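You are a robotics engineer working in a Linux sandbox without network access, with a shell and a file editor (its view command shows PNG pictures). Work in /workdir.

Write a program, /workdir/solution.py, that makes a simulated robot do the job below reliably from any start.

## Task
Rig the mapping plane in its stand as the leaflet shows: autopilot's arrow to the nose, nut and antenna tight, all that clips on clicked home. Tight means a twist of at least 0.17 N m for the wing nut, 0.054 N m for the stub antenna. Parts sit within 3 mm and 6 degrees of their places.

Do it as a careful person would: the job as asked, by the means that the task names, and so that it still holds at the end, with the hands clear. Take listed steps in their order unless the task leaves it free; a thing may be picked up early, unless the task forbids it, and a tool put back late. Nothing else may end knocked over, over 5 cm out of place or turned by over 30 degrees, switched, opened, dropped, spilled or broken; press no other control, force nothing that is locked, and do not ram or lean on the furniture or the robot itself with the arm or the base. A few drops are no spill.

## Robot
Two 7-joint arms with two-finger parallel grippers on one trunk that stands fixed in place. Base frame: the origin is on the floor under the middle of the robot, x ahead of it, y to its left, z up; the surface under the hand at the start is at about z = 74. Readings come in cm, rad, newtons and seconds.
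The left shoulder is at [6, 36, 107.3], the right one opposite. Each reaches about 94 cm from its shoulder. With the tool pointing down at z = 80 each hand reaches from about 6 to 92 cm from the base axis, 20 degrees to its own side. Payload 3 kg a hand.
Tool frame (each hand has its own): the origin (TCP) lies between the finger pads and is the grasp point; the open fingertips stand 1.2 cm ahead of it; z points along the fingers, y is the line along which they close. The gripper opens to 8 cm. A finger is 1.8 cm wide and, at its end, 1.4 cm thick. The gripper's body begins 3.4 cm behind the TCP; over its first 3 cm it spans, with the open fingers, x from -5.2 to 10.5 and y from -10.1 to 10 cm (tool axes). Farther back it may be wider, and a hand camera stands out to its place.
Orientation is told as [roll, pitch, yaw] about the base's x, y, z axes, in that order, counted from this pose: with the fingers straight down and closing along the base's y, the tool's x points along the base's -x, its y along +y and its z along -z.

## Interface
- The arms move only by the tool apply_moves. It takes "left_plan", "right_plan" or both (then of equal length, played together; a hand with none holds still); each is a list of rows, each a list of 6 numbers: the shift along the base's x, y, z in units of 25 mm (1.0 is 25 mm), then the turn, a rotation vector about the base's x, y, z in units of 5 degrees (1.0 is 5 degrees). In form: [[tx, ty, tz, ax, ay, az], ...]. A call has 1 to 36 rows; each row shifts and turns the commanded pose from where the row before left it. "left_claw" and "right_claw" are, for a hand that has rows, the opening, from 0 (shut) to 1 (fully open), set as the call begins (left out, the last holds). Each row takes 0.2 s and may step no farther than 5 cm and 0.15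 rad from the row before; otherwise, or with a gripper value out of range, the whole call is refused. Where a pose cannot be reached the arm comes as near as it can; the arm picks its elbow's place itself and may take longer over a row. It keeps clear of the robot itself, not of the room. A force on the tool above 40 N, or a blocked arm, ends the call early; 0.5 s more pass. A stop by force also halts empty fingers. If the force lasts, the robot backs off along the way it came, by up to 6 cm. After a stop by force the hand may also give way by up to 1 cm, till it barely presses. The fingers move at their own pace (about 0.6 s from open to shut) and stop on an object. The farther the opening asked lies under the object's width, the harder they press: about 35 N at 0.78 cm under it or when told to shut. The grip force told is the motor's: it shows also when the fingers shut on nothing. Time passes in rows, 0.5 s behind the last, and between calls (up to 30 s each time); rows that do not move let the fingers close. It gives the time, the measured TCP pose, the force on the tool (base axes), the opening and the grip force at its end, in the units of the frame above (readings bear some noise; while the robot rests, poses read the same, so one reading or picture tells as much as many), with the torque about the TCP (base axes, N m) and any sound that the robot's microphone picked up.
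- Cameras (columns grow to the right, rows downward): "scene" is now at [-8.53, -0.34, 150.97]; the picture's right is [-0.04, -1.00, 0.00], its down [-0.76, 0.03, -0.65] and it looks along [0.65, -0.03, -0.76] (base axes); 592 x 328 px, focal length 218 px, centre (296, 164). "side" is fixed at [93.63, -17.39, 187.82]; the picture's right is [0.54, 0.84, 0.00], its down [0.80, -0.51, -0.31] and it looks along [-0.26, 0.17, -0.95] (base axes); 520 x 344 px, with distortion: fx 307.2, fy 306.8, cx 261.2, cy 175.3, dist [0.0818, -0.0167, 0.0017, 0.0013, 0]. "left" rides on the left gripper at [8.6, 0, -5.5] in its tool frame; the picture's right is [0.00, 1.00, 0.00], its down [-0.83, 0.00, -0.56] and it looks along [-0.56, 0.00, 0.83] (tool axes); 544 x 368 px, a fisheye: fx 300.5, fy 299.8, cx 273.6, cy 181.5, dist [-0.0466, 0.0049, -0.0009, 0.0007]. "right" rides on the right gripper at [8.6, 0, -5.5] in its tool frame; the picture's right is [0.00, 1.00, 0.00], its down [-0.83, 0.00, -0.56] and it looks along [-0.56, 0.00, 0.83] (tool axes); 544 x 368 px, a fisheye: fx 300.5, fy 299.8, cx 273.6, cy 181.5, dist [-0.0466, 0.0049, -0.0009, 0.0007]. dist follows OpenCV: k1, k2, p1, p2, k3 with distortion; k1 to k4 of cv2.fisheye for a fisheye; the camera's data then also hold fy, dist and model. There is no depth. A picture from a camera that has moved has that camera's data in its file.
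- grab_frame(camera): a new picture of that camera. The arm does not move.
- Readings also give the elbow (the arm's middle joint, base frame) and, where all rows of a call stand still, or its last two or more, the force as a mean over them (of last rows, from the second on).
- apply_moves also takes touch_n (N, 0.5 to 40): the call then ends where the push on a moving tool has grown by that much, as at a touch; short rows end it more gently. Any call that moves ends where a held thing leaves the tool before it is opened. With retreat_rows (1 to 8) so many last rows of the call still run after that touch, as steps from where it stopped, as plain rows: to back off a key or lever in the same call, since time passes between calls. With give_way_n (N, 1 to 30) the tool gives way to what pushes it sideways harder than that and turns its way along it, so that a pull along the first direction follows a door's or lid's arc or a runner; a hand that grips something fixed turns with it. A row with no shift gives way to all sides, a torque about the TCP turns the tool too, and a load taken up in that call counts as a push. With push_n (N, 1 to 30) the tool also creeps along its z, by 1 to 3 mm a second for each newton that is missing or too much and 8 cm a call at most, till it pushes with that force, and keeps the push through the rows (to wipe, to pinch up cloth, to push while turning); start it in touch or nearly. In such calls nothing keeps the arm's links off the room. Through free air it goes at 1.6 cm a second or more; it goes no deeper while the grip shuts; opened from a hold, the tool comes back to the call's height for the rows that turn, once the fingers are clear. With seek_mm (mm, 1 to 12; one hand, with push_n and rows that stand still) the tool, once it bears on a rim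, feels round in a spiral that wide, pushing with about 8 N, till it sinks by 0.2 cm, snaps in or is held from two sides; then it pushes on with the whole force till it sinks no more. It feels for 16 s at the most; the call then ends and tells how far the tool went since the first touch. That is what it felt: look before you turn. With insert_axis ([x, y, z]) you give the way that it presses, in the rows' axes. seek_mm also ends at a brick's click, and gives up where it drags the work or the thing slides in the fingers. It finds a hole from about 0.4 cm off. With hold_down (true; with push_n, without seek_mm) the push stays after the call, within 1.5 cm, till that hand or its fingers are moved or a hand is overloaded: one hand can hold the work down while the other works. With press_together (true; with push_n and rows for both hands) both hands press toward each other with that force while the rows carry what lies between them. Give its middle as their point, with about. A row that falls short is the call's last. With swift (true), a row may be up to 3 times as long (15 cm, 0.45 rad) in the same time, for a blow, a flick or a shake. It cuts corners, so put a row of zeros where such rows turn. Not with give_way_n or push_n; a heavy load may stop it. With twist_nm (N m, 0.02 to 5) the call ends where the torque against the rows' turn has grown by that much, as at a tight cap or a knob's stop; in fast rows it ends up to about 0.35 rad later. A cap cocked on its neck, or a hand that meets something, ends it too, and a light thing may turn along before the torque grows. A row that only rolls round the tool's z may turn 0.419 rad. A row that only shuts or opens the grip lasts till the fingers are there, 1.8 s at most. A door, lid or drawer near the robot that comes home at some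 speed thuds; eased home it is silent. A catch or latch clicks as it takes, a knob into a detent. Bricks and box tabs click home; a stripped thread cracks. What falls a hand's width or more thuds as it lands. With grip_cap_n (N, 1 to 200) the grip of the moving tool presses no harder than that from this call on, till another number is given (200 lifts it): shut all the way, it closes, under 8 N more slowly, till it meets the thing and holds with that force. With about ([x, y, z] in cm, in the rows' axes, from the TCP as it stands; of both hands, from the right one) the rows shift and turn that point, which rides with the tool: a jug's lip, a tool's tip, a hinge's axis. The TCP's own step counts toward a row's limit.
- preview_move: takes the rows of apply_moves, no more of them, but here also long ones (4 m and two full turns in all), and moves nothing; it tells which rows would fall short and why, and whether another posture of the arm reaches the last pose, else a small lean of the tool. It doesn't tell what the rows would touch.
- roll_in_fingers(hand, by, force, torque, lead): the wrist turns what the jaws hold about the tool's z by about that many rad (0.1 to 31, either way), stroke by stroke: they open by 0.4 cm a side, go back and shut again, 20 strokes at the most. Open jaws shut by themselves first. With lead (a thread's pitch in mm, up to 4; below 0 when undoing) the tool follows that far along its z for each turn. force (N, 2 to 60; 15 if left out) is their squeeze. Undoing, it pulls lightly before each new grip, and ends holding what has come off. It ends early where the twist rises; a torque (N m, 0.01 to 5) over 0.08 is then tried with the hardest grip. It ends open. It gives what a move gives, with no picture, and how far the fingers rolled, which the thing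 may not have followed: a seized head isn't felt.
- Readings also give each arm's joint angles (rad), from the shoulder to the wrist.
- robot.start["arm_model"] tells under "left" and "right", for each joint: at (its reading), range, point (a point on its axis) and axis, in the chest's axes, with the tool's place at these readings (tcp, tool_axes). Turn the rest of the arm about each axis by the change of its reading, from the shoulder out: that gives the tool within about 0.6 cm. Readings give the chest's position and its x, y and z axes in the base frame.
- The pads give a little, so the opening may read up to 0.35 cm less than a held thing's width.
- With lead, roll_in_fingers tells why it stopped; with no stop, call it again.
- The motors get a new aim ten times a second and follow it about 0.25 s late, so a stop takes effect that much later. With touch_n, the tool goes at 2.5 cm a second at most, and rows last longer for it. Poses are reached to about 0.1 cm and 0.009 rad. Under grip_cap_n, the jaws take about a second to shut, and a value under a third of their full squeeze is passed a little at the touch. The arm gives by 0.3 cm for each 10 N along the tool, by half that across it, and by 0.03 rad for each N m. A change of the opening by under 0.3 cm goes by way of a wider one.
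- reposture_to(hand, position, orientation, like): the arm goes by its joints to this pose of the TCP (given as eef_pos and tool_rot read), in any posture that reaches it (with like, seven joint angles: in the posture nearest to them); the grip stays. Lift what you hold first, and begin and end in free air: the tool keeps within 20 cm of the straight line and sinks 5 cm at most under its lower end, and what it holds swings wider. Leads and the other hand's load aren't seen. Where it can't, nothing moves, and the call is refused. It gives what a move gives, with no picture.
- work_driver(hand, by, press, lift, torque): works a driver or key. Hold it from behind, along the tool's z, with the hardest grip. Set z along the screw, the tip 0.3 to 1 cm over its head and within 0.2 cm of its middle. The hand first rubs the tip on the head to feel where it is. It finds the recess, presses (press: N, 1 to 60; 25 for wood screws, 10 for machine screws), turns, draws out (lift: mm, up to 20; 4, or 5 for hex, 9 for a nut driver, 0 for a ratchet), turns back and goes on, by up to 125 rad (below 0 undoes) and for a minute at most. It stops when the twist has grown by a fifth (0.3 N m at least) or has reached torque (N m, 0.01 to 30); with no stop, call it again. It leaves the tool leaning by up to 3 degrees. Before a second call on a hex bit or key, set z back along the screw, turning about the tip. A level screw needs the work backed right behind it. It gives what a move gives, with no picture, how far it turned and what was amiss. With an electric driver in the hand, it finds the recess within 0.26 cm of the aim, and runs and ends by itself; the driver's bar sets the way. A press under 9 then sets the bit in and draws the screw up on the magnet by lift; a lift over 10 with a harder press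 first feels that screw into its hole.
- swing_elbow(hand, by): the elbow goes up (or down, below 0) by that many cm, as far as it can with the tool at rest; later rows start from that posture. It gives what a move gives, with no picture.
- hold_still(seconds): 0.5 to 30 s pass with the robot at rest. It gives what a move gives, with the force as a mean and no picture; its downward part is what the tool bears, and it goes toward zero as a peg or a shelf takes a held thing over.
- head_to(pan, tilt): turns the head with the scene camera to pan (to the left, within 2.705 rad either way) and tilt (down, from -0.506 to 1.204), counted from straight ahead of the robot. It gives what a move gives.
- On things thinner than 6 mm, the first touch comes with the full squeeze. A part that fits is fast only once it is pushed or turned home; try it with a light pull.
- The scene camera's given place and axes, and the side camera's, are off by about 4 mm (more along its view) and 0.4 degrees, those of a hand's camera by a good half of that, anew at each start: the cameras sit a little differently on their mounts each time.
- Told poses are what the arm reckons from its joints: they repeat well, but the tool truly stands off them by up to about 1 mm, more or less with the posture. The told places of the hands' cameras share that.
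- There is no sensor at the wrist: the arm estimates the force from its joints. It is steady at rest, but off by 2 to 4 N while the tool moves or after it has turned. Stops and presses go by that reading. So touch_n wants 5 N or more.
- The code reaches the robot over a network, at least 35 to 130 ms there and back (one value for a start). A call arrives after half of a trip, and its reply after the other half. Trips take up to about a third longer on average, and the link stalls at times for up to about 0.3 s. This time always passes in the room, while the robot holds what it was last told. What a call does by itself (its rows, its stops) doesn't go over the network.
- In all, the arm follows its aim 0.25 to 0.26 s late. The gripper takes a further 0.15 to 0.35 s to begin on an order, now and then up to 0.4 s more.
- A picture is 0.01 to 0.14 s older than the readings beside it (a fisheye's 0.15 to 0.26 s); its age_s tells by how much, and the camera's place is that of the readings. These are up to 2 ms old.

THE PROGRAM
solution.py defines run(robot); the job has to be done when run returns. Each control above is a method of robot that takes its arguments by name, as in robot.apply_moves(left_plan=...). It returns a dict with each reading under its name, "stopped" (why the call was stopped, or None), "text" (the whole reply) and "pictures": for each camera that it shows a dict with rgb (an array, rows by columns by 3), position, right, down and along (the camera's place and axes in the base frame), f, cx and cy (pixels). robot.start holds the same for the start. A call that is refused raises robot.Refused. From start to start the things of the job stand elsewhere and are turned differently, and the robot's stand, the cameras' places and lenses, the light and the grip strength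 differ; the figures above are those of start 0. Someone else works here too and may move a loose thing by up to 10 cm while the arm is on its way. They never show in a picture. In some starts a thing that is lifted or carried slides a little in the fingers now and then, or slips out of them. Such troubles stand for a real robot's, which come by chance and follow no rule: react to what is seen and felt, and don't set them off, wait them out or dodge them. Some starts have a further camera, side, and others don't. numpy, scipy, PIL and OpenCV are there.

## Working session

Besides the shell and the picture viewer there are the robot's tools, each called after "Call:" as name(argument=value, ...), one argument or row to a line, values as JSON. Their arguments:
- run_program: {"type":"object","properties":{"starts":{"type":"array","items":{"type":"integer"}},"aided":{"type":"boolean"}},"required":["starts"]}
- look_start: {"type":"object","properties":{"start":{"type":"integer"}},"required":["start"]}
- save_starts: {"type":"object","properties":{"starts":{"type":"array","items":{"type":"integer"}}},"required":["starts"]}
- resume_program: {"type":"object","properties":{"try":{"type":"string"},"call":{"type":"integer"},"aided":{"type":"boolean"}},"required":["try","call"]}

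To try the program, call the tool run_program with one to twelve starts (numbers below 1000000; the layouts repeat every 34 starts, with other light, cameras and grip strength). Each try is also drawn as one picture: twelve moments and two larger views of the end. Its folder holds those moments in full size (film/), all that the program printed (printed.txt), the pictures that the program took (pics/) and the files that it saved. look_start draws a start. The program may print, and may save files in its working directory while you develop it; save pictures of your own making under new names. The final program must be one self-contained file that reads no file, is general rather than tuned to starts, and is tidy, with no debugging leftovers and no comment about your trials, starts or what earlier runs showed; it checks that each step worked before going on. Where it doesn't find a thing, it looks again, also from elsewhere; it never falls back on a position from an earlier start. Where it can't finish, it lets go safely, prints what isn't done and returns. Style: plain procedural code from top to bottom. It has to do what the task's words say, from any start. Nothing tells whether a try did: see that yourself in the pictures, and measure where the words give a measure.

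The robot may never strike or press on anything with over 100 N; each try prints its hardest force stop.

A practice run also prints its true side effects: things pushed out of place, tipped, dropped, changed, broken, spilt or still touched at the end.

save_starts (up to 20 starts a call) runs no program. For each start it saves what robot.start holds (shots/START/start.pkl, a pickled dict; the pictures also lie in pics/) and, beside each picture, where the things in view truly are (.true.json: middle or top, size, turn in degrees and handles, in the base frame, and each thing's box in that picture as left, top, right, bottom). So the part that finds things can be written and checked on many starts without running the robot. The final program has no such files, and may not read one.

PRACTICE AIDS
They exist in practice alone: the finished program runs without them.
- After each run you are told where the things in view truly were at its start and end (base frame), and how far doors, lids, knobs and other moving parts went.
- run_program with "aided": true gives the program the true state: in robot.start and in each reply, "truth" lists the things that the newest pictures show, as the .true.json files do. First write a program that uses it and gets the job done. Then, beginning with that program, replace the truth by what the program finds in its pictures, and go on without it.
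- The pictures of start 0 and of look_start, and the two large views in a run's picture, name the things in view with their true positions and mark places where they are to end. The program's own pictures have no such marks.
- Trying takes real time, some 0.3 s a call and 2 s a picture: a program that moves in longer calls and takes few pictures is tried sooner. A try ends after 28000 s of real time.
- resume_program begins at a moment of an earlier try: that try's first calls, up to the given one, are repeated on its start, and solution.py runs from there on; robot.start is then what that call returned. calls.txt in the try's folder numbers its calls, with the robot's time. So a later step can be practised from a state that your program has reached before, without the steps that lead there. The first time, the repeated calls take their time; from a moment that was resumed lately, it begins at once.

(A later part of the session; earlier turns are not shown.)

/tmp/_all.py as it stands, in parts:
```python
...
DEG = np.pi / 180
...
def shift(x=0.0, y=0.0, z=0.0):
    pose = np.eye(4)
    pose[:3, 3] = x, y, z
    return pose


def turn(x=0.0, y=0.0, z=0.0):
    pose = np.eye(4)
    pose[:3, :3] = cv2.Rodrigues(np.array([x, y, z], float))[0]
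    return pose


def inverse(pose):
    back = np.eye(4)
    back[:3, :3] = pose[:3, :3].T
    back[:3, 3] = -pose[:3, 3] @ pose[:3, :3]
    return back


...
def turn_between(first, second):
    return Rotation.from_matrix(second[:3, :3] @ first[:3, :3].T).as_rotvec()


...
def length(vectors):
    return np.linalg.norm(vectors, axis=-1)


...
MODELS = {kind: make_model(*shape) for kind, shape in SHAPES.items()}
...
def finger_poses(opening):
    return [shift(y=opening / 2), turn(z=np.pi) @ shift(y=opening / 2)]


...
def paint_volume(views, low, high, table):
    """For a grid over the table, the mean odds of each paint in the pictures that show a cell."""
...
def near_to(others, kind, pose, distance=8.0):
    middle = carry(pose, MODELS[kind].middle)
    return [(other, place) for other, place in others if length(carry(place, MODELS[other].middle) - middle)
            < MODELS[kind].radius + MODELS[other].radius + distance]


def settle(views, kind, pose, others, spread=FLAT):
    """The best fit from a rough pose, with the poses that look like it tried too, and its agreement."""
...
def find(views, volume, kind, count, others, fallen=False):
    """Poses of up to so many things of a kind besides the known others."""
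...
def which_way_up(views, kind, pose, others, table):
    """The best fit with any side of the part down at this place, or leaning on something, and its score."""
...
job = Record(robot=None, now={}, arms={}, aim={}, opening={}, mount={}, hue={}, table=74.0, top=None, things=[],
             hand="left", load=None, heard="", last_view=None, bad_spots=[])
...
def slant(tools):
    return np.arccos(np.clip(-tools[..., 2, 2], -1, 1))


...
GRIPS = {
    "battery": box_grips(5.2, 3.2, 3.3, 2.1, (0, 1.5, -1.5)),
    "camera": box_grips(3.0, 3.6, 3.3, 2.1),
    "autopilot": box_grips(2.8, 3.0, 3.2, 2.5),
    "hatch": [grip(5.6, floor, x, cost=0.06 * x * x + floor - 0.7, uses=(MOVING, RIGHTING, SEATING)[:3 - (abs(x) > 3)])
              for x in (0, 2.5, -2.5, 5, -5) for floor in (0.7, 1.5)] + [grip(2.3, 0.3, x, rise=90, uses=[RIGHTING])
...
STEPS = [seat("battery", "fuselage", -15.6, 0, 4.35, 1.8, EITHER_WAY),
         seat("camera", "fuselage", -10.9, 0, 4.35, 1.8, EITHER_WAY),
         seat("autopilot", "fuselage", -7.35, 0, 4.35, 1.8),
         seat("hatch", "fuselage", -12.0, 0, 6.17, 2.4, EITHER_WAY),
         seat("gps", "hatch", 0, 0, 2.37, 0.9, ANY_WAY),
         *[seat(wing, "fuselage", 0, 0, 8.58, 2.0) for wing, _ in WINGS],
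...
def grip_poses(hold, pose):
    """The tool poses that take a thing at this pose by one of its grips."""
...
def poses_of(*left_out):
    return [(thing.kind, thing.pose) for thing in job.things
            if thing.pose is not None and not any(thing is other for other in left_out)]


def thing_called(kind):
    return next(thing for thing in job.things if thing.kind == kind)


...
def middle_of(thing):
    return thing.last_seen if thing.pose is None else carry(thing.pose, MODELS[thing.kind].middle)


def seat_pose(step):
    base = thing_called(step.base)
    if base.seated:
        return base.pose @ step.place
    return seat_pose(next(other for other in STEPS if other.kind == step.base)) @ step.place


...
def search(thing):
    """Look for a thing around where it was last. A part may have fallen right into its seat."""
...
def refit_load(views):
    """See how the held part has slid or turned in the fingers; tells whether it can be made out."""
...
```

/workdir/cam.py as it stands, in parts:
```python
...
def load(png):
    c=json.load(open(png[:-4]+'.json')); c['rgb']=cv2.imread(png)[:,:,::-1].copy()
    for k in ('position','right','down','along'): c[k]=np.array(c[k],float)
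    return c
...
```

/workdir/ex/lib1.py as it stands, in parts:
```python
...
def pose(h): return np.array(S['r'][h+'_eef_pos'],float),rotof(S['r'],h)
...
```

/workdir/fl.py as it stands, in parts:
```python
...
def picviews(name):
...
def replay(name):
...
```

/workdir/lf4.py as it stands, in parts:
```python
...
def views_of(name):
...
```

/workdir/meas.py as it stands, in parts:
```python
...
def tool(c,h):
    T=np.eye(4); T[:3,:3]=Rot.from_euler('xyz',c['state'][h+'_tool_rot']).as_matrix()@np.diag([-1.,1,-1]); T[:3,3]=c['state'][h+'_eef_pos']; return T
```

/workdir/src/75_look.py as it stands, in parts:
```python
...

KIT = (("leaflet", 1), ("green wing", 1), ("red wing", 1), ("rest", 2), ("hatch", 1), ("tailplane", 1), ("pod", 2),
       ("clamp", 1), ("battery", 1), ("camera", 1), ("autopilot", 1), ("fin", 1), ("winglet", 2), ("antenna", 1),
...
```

View /workdir/v/a1.png

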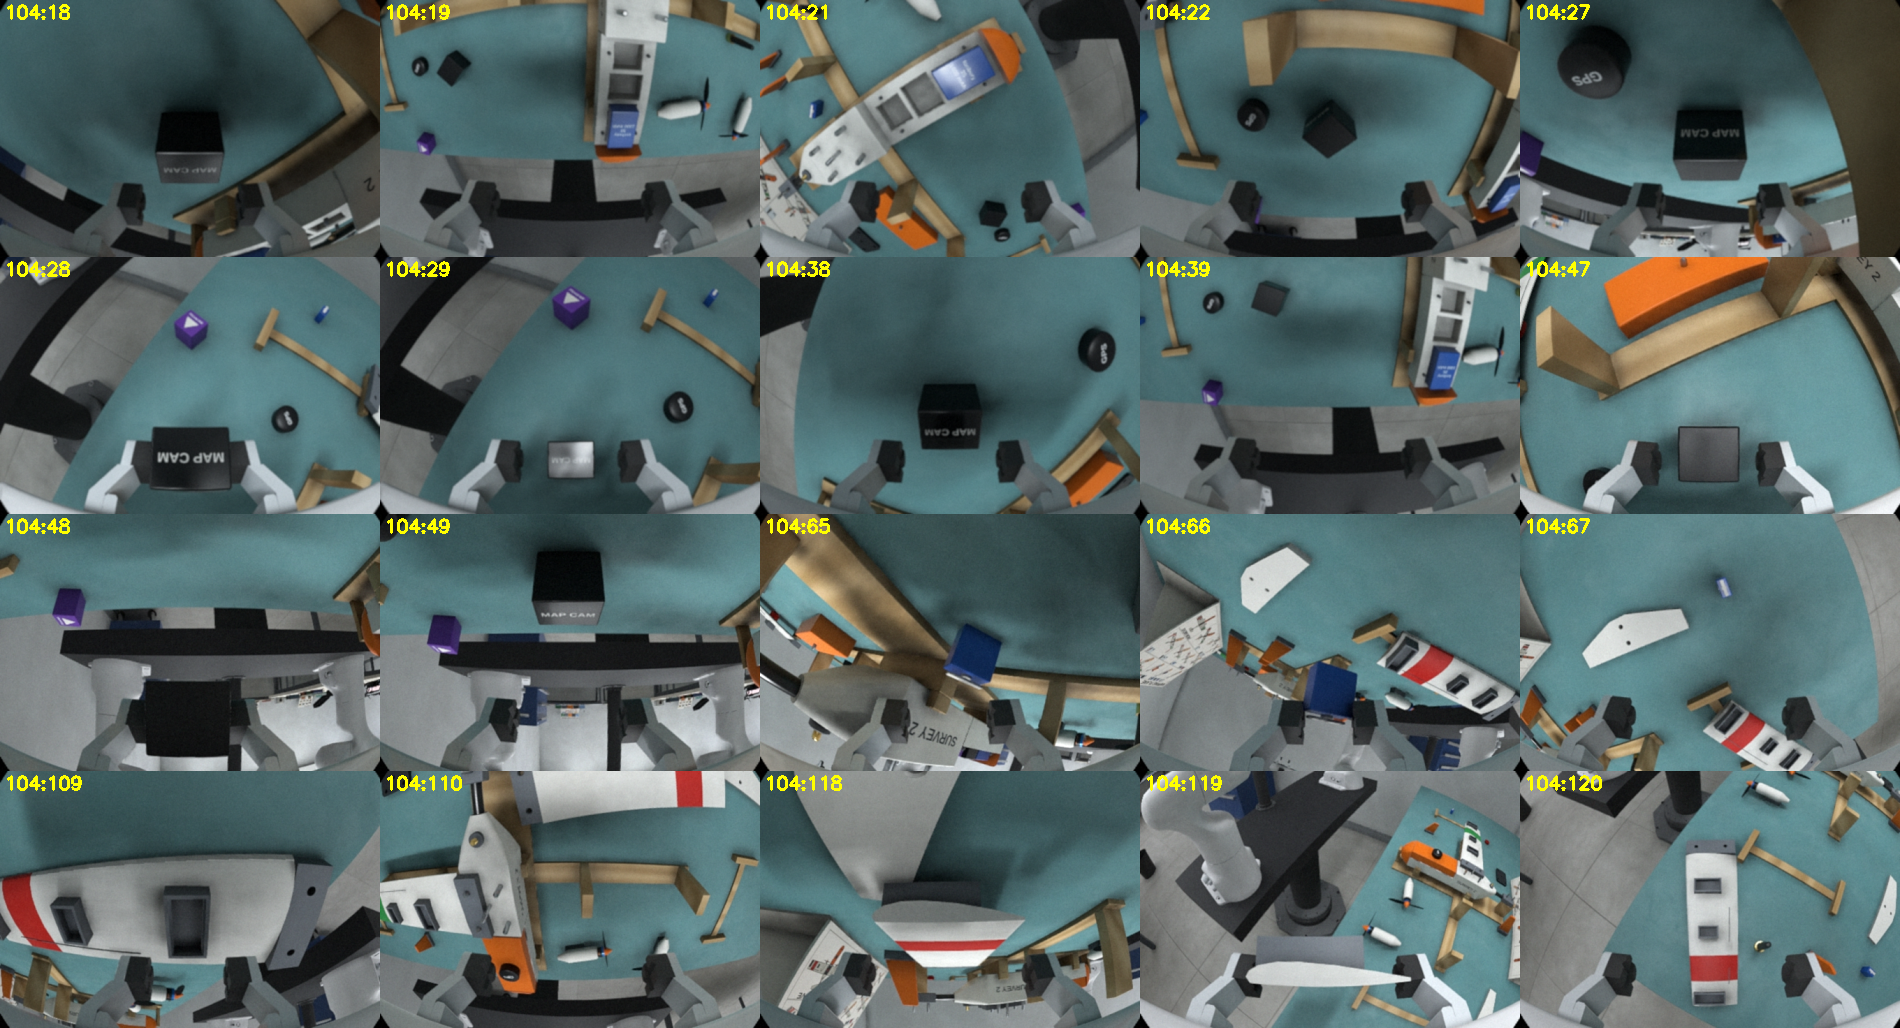

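View /workdir/v/a2.png

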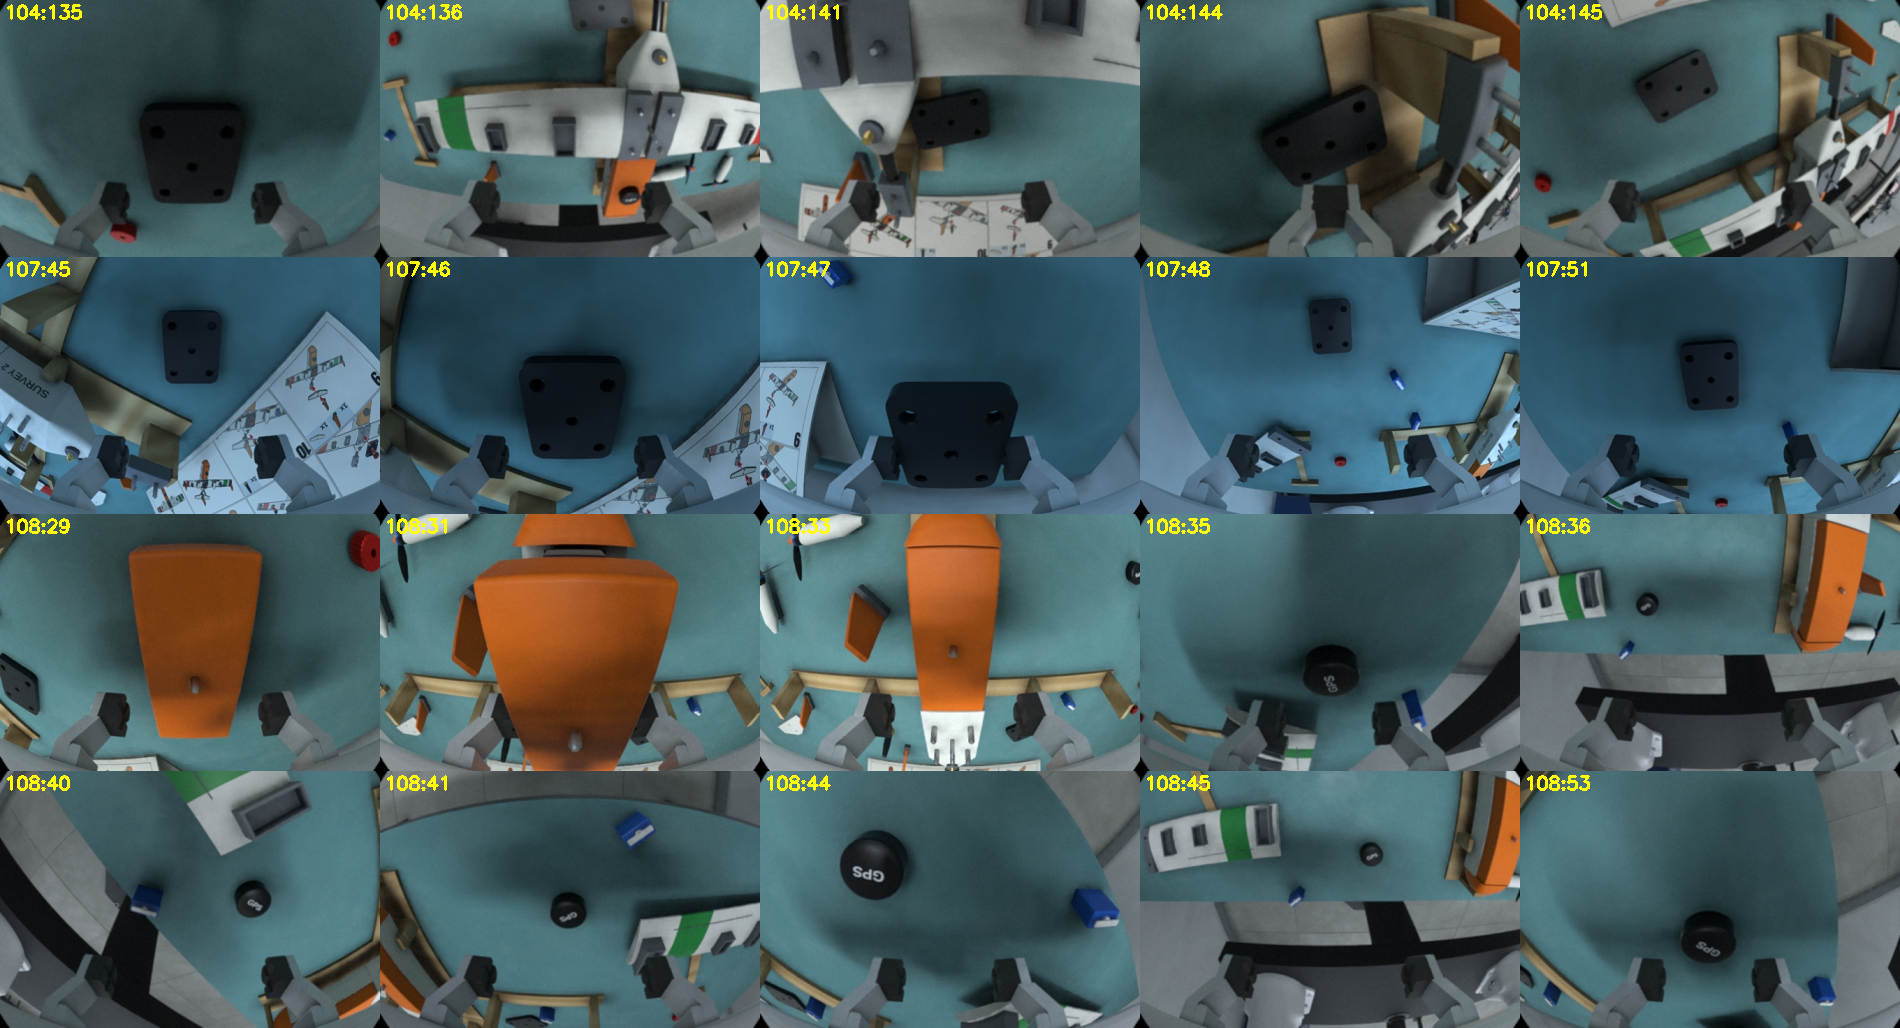

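View /workdir/v/a3.png

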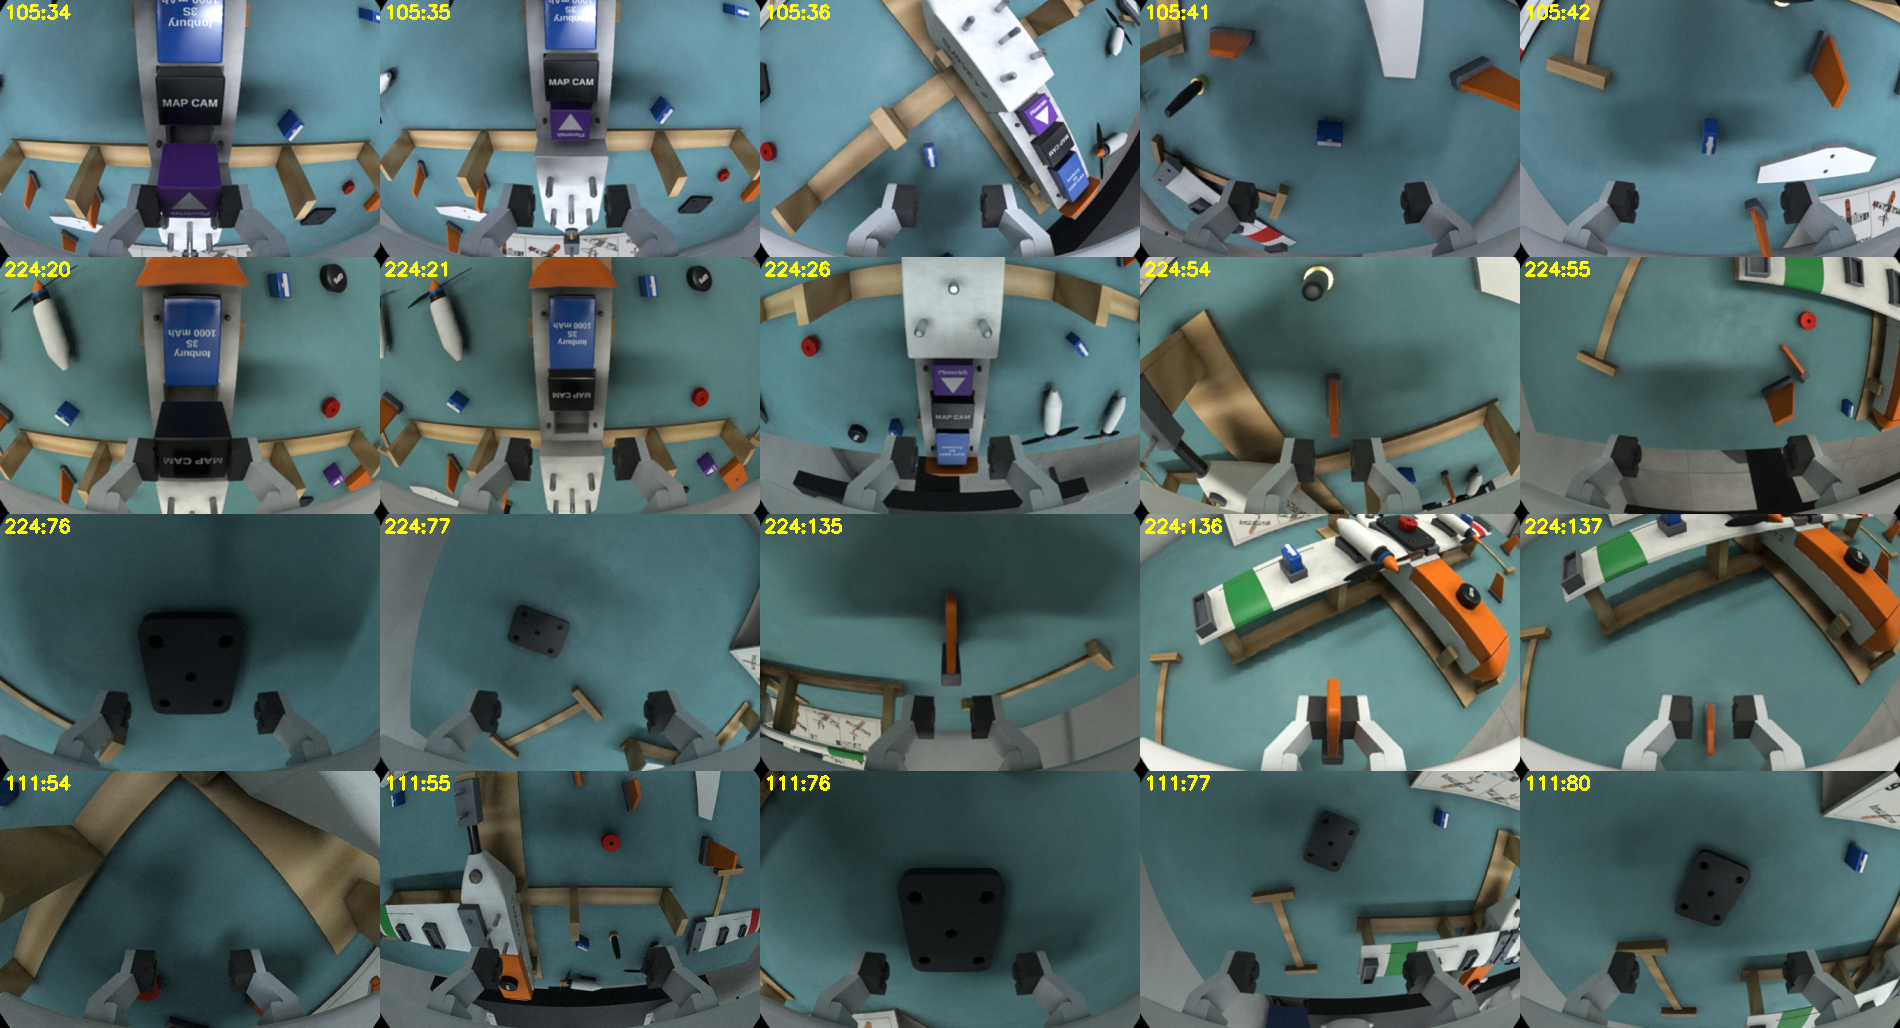

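View /workdir/v/a4.png

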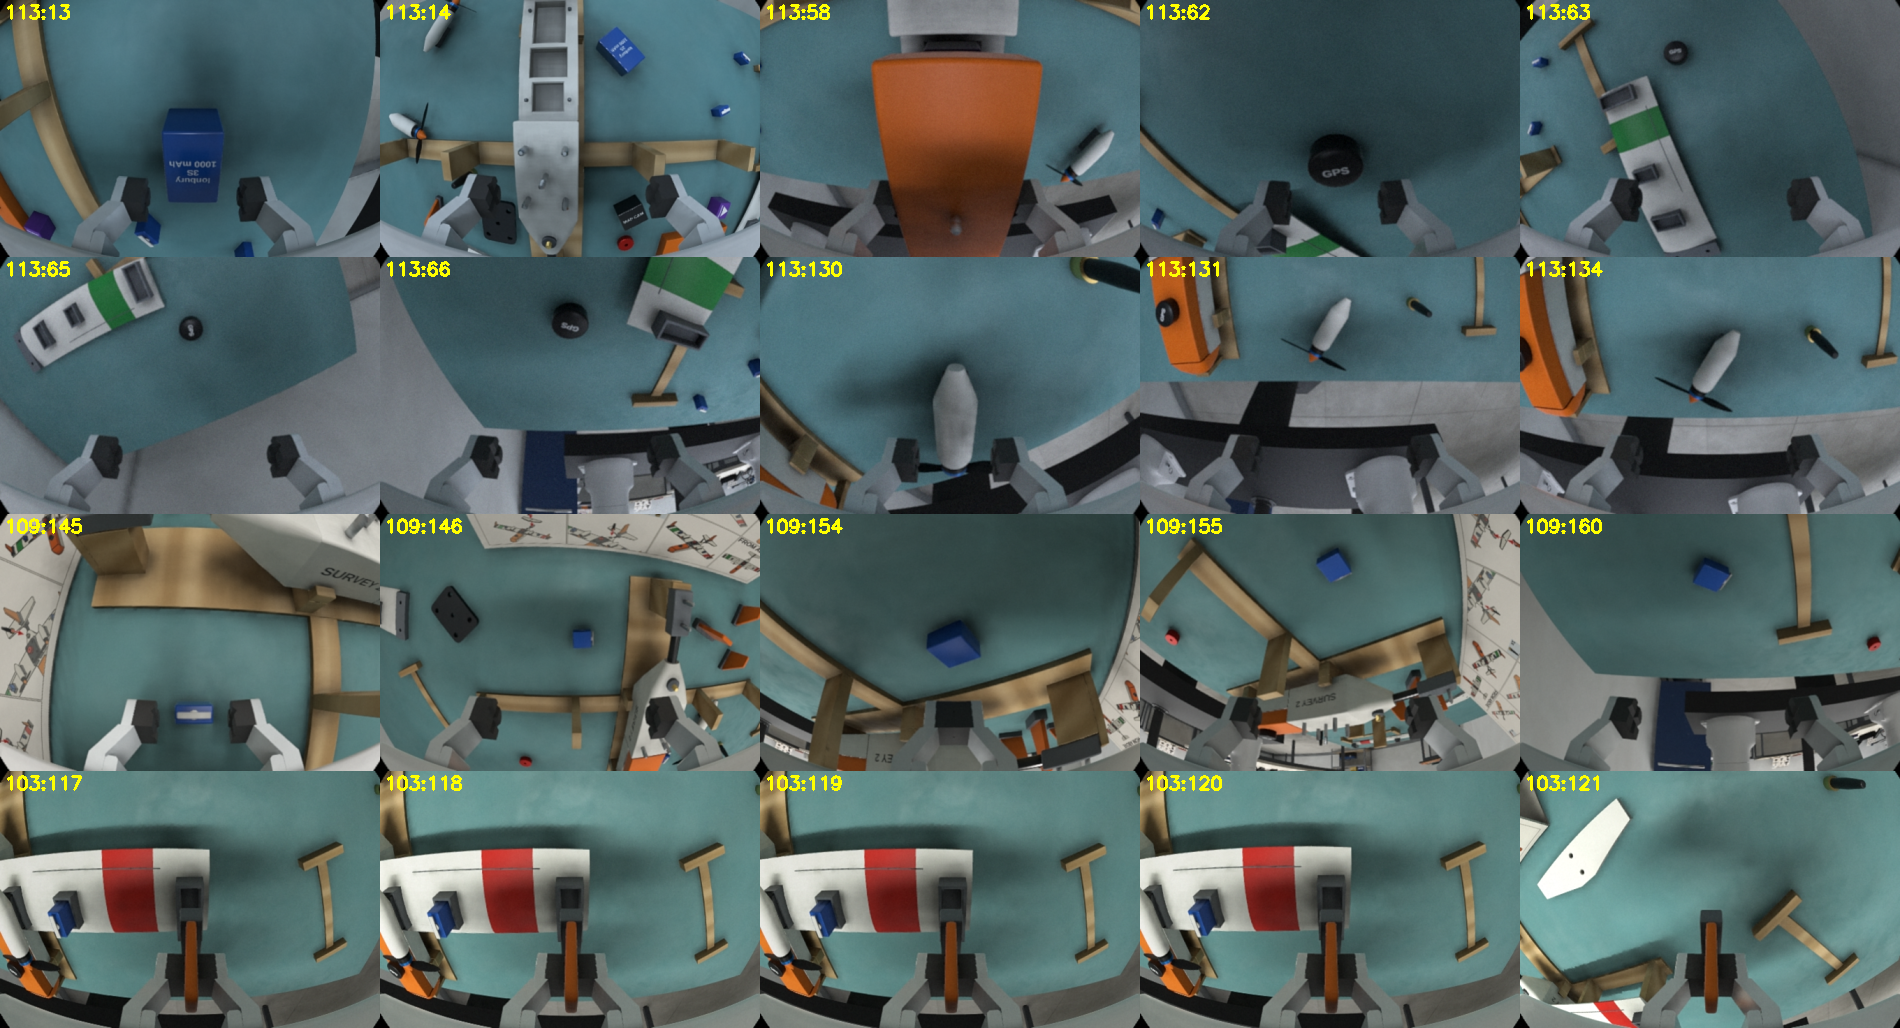

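View /workdir/v/a5.png

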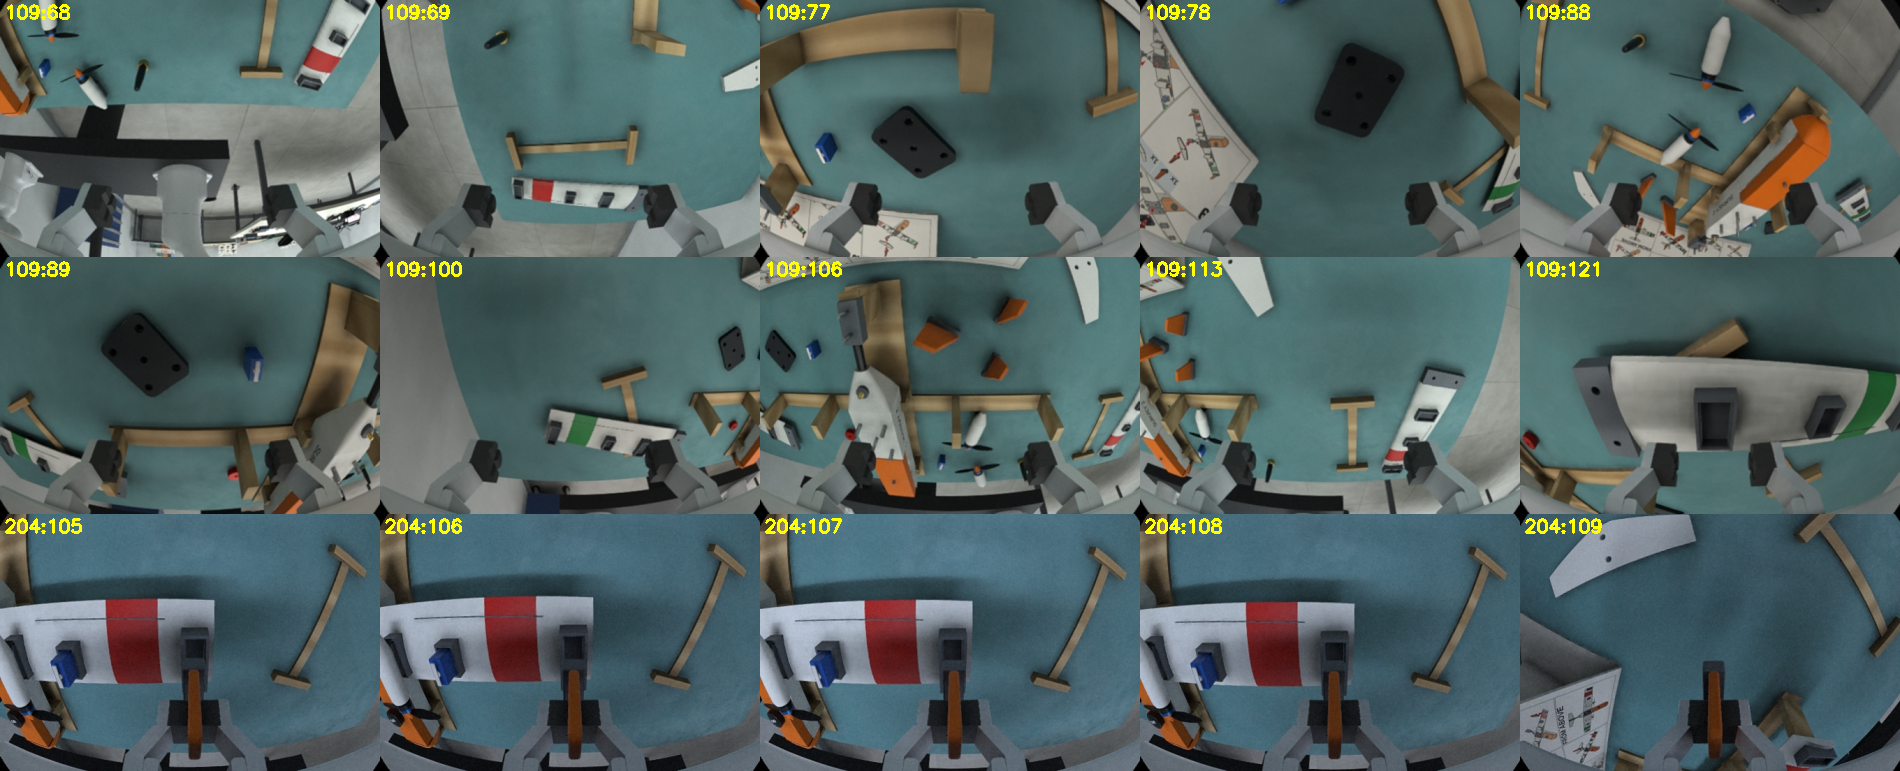

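```bash
cd /workdir && python - <<'E'
import glob,json,numpy as np
for s,a,b in ((109,38,132),):
    d=f'runs/038_start{s}'
    pics=[p for p in sorted(glob.glob(d+'/pics/*.png'),key=lambda p:int(p.split('/')[-1].split('_')[0])) if not p.split('/')[-1].startswith('000')]
    for k in range(a,b):
        c=json.load(open(pics[k][:-3]+'json')); p=np.array(c['position'])
        print(k,pics[k].split('_')[-1][0],*p.round().astype(int),end=' | ')
E
echo; grep -n roll runs/038_start111/calls.txt; timeout 400 python fl.py 038_start109 | grep -E "survey|None"
```

```text
38 r 62 -70 92 | 39 r 62 -70 89 | 40 r 69 -60 93 | 41 r 84 -54 101 | 42 r 71 -47 101 | 43 r 71 -62 101 | 44 r 57 -60 91 | 45 r 47 -49 91 | 46 r 36 -60 91 | 47 r 46 -71 91 | 48 r 58 -60 91 | 49 r 47 -49 91 | 50 r 36 -60 91 | 51 r 47 -71 91 | 52 r 60 -58 92 | 53 r 49 -47 92 | 54 r 38 -58 92 | 55 r 48 -69 93 | 56 r 61 -57 95 | 57 r 51 -46 95 | 58 r 40 -57 95 | 59 r 50 -68 95 | 60 r 62 -57 96 | 61 r 51 -46 96 | 62 r 40 -57 96 | 63 r 51 -68 96 | 64 r 66 -37 99 | 65 r 55 -26 99 | 66 r 44 -36 99 | 67 r 54 -48 99 | 68 r 67 -39 100 | 69 r 56 -28 100 | 70 r 45 -38 100 | 71 r 56 -50 100 | 72 l 57 45 101 | 73 l 39 55 101 | 74 l 39 35 101 | 75 l 85 20 90 | 76 l 74 31 90 | 77 l 63 20 90 | 78 l 74 9 90 | 79 l 57 15 101 | 80 l 39 26 101 | 81 l 39 5 101 | 82 l 83 15 91 | 83 l 72 26 91 | 84 l 61 15 91 | 85 l 71 4 91 | 86 l 57 -15 101 | 87 l 39 -5 101 | 88 l 39 -25 101 | 89 l 85 12 91 | 90 l 74 23 92 | 91 l 63 12 91 | 92 l 74 1 91 | 93 r 57 -45 101 | 94 r 39 -35 101 | 95 r 39 -55 101 | 96 r 58 -23 90 | 97 r 47 -11 90 | 98 r 36 -22 90 | 99 r 47 -33 90 | 100 l 87 45 101 | 101 l 69 56 101 | 102 l 69 35 101 | 103 l 87 15 101 | 104 l 69 25 101 | 105 l 69 5 101 | 106 r 87 -15 101 | 107 r 69 -5 101 | 108 r 69 -25 101 | 109 l 87 12 90 |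 110 l 76 23 90 | 111 l 65 13 90 | 112 l 76 2 90 | 113 r 87 -45 101 | 114 r 69 -35 101 | 115 r 69 -55 101 | 116 r 58 -23 90 | 117 r 47 -12 90 | 118 r 36 -23 90 | 119 r 47 -34 90 | 120 l 47 34 95 | 121 l 47 34 86 | 122 l 74 46 92 | 123 l 74 46 89 | 124 l 67 36 101 | 125 l 53 44 101 | 126 l 53 28 101 | 127 l 71 41 89 | 128 l 60 52 89 | 129 l 49 41 89 | 130 l 60 30 89 | 131 l 60 50 93 | 
331:331 645.2 s roll_in_fingers
333:333 707.3 s roll_in_fingers
335:335 743.1 s roll_in_fingers
340:340 765.7 s roll_in_fingers
554:554 1165.7 s roll_in_fingers
559:559 1192.5 s roll_in_fingers
564:564 1221.2 s roll_in_fingers
569:569 1246.1 s roll_in_fingers
574:574 1280.4 s roll_in_fingers
579:579 1301.5 s roll_in_fingers
survey {'pod': [0.63, 0.59, 0.0], 'gps': [0.48, 0.3, 0.3], 'servo': [0.61, 0.59, 0.18]}
```

```bash
cd /workdir && cat > t31.py <<'E'
from fl import *
V=replay('038_start109')
g=thing_called('gps'); print('survey gps',middle_of(g)); g.pose=None
for t in job.things:
    if t.kind in ('battery','camera','autopilot','hatch'): t.pose=seat_pose(STEPS[t.step]); t.seated=True
vol=paint_volume(V[41:44],np.array([30,-84.]),np.array([95,-30.]),74.)
w=thing_called('red wing'); w.pose=None; w.pose=find(V[41:44],vol,'red wing',1,poses_of())[0]
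for k in (44,48,52,56,60,64,68,75,82,89,96,109,116,127):
    vs=V[k:k+4]; c=np.mean([v.pose[:3,3] for v in vs],0)-[0,0,13+MODELS['gps'].radius]
    p=shift(*c-MODELS['gps'].middle)
    O=near_to([o for o in poses_of() if k<120 or o[0]!='green wing'],'gps',p)
    s,q=which_way_up(vs,'gps',p,O,74.); print(k,c.round(1),round(s,2),flush=True)
E
cat > t32.py <<'E'
from fl import *
for name,ks in (('038_start103',(110,111,112,113,115,116,117,118,119,120,121,123,124,125,126)),('038_start204',(98,99,100,101,103,104,105,106,109,111,112,113,114))):
    V=picviews(name)
    row=[cv2.resize(V[k].image[130:368,190:355,::-1],None,fx=.76,fy=.76) for k in ks]
    for im,k in zip(row,ks): cv2.putText(im,str(k),(2,14),0,.5,(0,255,255),1)
    cv2.imwrite(f'/tmp/{name}.png',np.hstack(row+[row[0]*0]*(15-len(row))))
cv2.imwrite('v/a1.png',np.vstack([cv2.imread(f'/tmp/038_start{s}.png') for s in (103,204)]))
E
(timeout 560 python t31.py & timeout 300 python t32.py; wait)
```

```text
survey {'pod': [0.63, 0.59, 0.0], 'gps': [0.48, 0.3, 0.3], 'servo': [0.61, 0.59, 0.18]}
survey gps [ 75.245 -54.448  74.696]
44 [ 46.5 -60.1  75.6] 0.31
48 [ 46.8 -59.9  76. ] 0.31
52 [ 48.6 -57.6  77.5] 0.22
56 [ 50.5 -57.3  79.9] 0.19
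60 [ 51.3 -57.1  80.7] 0.19
64 [ 54.6 -36.5  83.8] -0.02
68 [ 55.9 -38.5  85.3] -0.02
75 [74.4 20.  75.3] 0.23
82 [71.5 15.1 76.2] 0.28
89 [74.  12.  76.7] 0.05
96 [ 46.6 -22.4  74.9] 0.14
109 [76.  12.5 75.3] 0.33
116 [ 47.2 -23.2  75.3] 0.03
127 [60.2 41.2 74.5] 1.09
```

View /workdir/v/a1.png

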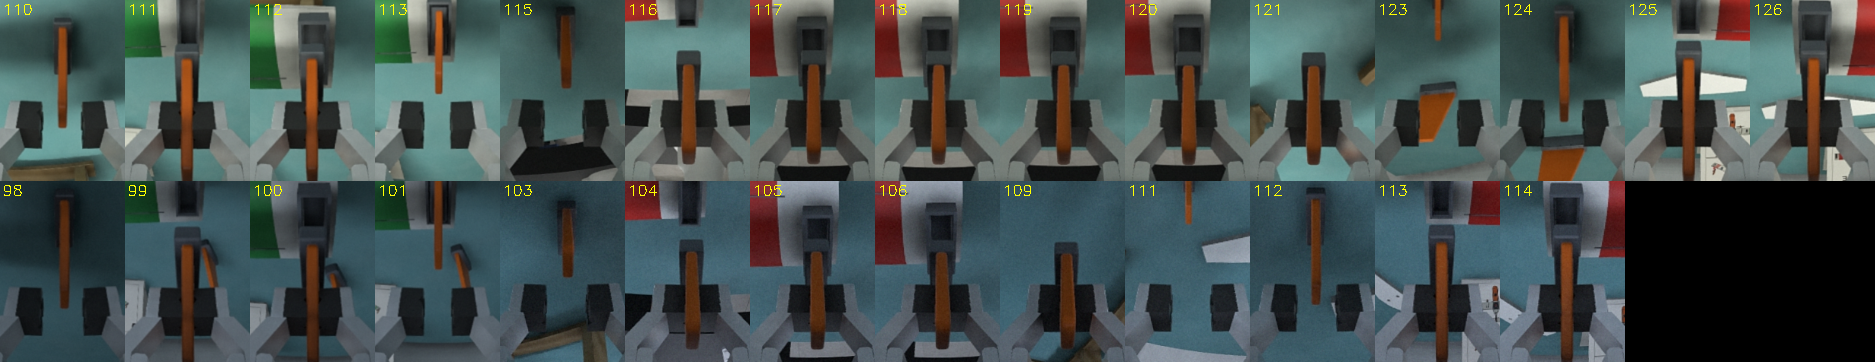

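```bash
cd /workdir && grep -H "examined" runs/0{17,18,19,2?}_*/printed.txt | python -c "
import sys,re,collections
R=[]
for l in sys.stdin:
    m=re.search(r'runs/(\S+)/printed.*examined (\D+) (-?[\d.]+) (\[.*?\])',l)
    if m: R.append((float(m[3]),m[2],m[1],m[4]))
R.sort(); print(len(R))
for r in R[:22]: print(*r)
print('gps',[r[0] for r in R if r[1]=='gps'])
"
cat > t33.py <<'E'
from lf4 import *
def tool_for(name):
    V0=views_of(name); M={h:inverse(v.tool)@v.told for v in V0 for h in [v.hand]}
    V=picviews(name)
    for v in V: v.tool=v.told@inverse(M[v.hand]); v.pose=v.tool@job.mount[v.hand]
    return V
for name,ks in (('038_start103',(109,114,123)),('038_start204',(97,102,111))):
    V=tool_for(name)
    for k in ks:
        hold=GRIPS['winglet'][0]; best=None
        for v in V[k:k+2]: v.fingers=finger_poses(1.9)
        for v in V[k+2:k+4]: v.fingers=finger_poses(.4)
        T=V[k+1].tool; yaw=np.arctan2(T[1,1],T[0,1])-np.pi/2
        fits=[settle(V[k:k+2],'winglet',shift(*T[:2,3],74)@turn(z=yaw+a)@shift(-.5),[]) for a in (0,np.pi)]
        s,P=max(fits,key=lambda f:f[0])
        G=min(grip_poses(hold,P),key=lambda g:length(turn_between(g,T)))
        print(name,k,'score %.2f'%s,'z',P[2,3].round(2),'tilt',(slant(G)/DEG).round(),'xy',(G-T)[:2,3].round(2),'dir',(P[:3,0]@G[:3,0]).round(1),'seat tilt',(slant(V[k+3].tool)/DEG).round(1),'tcp',V[k+3].tool[:3,3].round(2))
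        job.load=Record(part=Record(kind='winglet'),hold=hold,held=inverse(G)@P)
        refit_load([V[k+2]]); refit_load([V[k+3]])
E
timeout 500 python t33.py 2>&1 | cut -c1-210
```

```text
0
gps []
038_start103 109 score 0.62 z 74.02 tilt 8.0 xy [ 0.03 -0.01] dir -1.0 seat tilt 8.1 tcp [60.68 21.62 90.38]
in hand winglet wide [ 0.256  0.008 -0.252] [ 0.171 -1.335  0.052] 0.7119159807403963 tight [ 0.011  0.006 -0.093] [0.122 2.322 0.009] 0.7229384186621131
in hand winglet wide [ 0.274  0.005 -0.271] [ 0.383 -1.556 -0.01 ] 0.6742607273281508 tight [ 0.011  0.003 -0.101] [ 0.261  2.368 -0.041] 0.6805062143323823
038_start103 114 score 0.62 z 74.04 tilt 8.0 xy [-0.05 -0.1 ] dir 1.0 seat tilt 6.0 tcp [ 59.88 -31.72  90.46]
in hand winglet wide [ 0.46   0.004 -0.086] [  0.243 -13.882  -0.061] 0.7467365477196516 tight [ 0.028  0.002 -0.004] [ 0.154 -0.345  0.015] 0.6532389880382847
SLID
in hand winglet wide [ 0.155  0.006 -0.096] [-0.051 -1.541 -0.152] 0.6435764662390066 tight [0.015 0.004 0.014] [-0.061 -0.302 -0.063] 0.6449876674702172
038_start103 123 score 0.71 z 73.99 tilt 0.0 xy [-0.02  0.02] dir -1.0 seat tilt 0.4 tcp [ 60.56 -31.59  90.17]
in hand winglet wide [ 0.149  0.001 -0.348] [0.173 3.987 0.149] 0.7030397839260534 tight [ 0.022  0.002 -0.209] [0.09  4.12  0.016] 0.6738766370417124
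in hand winglet wide [ 0.168 -0.001 -0.37 ] [0.226 5.951 0.079] 0.7528652951799858 tight [ 0.028 -0.    -0.211] [0.124 5.124 0.02 ] 0.7072744995879586
038_start204 97 score 0.69 z 74.06 tilt 0.0 xy [-0.05  0.04] dir -1.0 seat tilt 0.5 tcp [60.48 36.52 90.44]
in hand winglet wide [-0.033  0.001 -0.135] [ 0.034  4.562 -0.102] 0.7029137732615157 tight [-0.003  0.001 -0.165] [ 0.037  3.293 -0.063] 0.7175207116963477
in hand winglet wide [ 0.083  0.005 -0.271] [-0.104  5.904 -0.245] 0.6923873056700849 tight [ 0.009  0.002 -0.178] [ 0.035  4.849 -0.001] 0.7221134235838625
038_start204 102 score 0.70 z 74.05 tilt 0.0 xy [-0.02 -0.02] dir 1.0 seat tilt 8.8 tcp [ 60.08 -16.43  90.32]
in hand winglet wide [ 0.276 -0.001 -0.193] [ 0.068 -3.894  0.1  ] 0.7679148610737836 tight [0.023 0.003 0.005] [ 0.116 -0.594  0.107] 0.7374692779630733
in hand winglet wide [ 0.528 -0.007 -0.263] [ 0.372 -8.803 -0.212] 0.7825572758657361 tight [ 0.027 -0.01   0.002] [ 0.303  0.07  -0.033] 0.7166048810491191
038_start204 111 score 0.74 z 74.01 tilt 0.0 xy [-0.01 -0.03] dir -1.0 seat tilt 0.2 tcp [ 60.49 -16.65  90.35]
in hand winglet wide [ 0.066 -0.    -0.253] [0.116 3.834 0.126] 0.8173265568741923 tight [ 0.019  0.001 -0.213] [0.057 3.535 0.028] 0.8159350725719583
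in hand winglet wide [ 0.17   0.001 -0.393] [-0.097  4.576  0.239] 0.8000621698730582 tight [ 0.018  0.003 -0.21 ] [-0.085  4.196  0.131] 0.7916396855587843
```

```bash
cd /workdir && ls runs/026_start78 runs/020_start* | sort | uniq -c | sort -rn | head -8; grep -rH --include=*.txt "examined" runs/0{16,17,18,19,2?}_* | python -c "
import sys,re,collections
R=[]
for l in sys.stdin:
    m=re.search(r'runs/(\S+?)/.*examined (\D+) (-?[\d.]+) (\[.*?\])',l)
    if m: R.append((float(m[3]),m[2],m[1],m[4]))
R.sort(); print(len(R))
for r in R[:22]: print(*r)
print('gps',[r[0] for r in R if r[1]=='gps'])
"
```

```text
     13 solution.py
     13 printed.txt
     13 pics
     13 film.png
     13 film
     13 calls.txt
     12 views.pkl
     12 v121.png
546
-0.14 servo 029_start39 [39.63 33.77 74.67]
0.0 fin 021_start70 [73.47 29.47 82.43]
0.01 pod 017_start36 [49.56 0.93 75.67]
0.01 pod 017_start36 [59.43 0.83 75.73]
0.01 winglet 022_start36 [78.33 -6.84 81.05]
0.02 fin 020_start70 [63.09 -8.72 78.01]
0.02 fin 020_start70 [63.11 -8.68 78.84]
0.02 fin 021_start70 [67.17 23.93 84.23]
0.02 fin 021_start70 [67.25 24.38 83.28]
0.02 pod 017_start36 [51.64 -1.20 75.67]
0.02 pod 017_start36 [53.35 1.66 75.67]
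0.02 pod 017_start36 [53.41 1.77 75.71]
0.02 tailplane 016_start60 [101.98 9.17 76.60]
0.03 fin 021_start70 [66.94 -9.03 79.28]
0.03 pod 017_start32 [44.41 13.95 75.82]
0.04 pod 017_start32 [49.49 13.49 75.69]
0.04 pod 017_start32 [49.68 11.42 76.30]
0.05 winglet 022_start36 [77.41 -5.19 83.79]
0.05 winglet 022_start36 [79.48 -4.73 82.83]
0.05 winglet 022_start36 [79.63 -6.74 80.33]
0.06 fin 017_start36 [46.09 -2.46 78.07]
0.06 fin 017_start4 [41.28 2.83 78.06]
gps [0.43, 0.46, 0.58, 0.63, 0.66, 0.69, 0.8, 1.02, 1.04, 1.05, 1.09, 1.1, 1.1, 1.1, 1.1, 1.11, 1.12, 1.12, 1.16, 1.16, 1.17]
```

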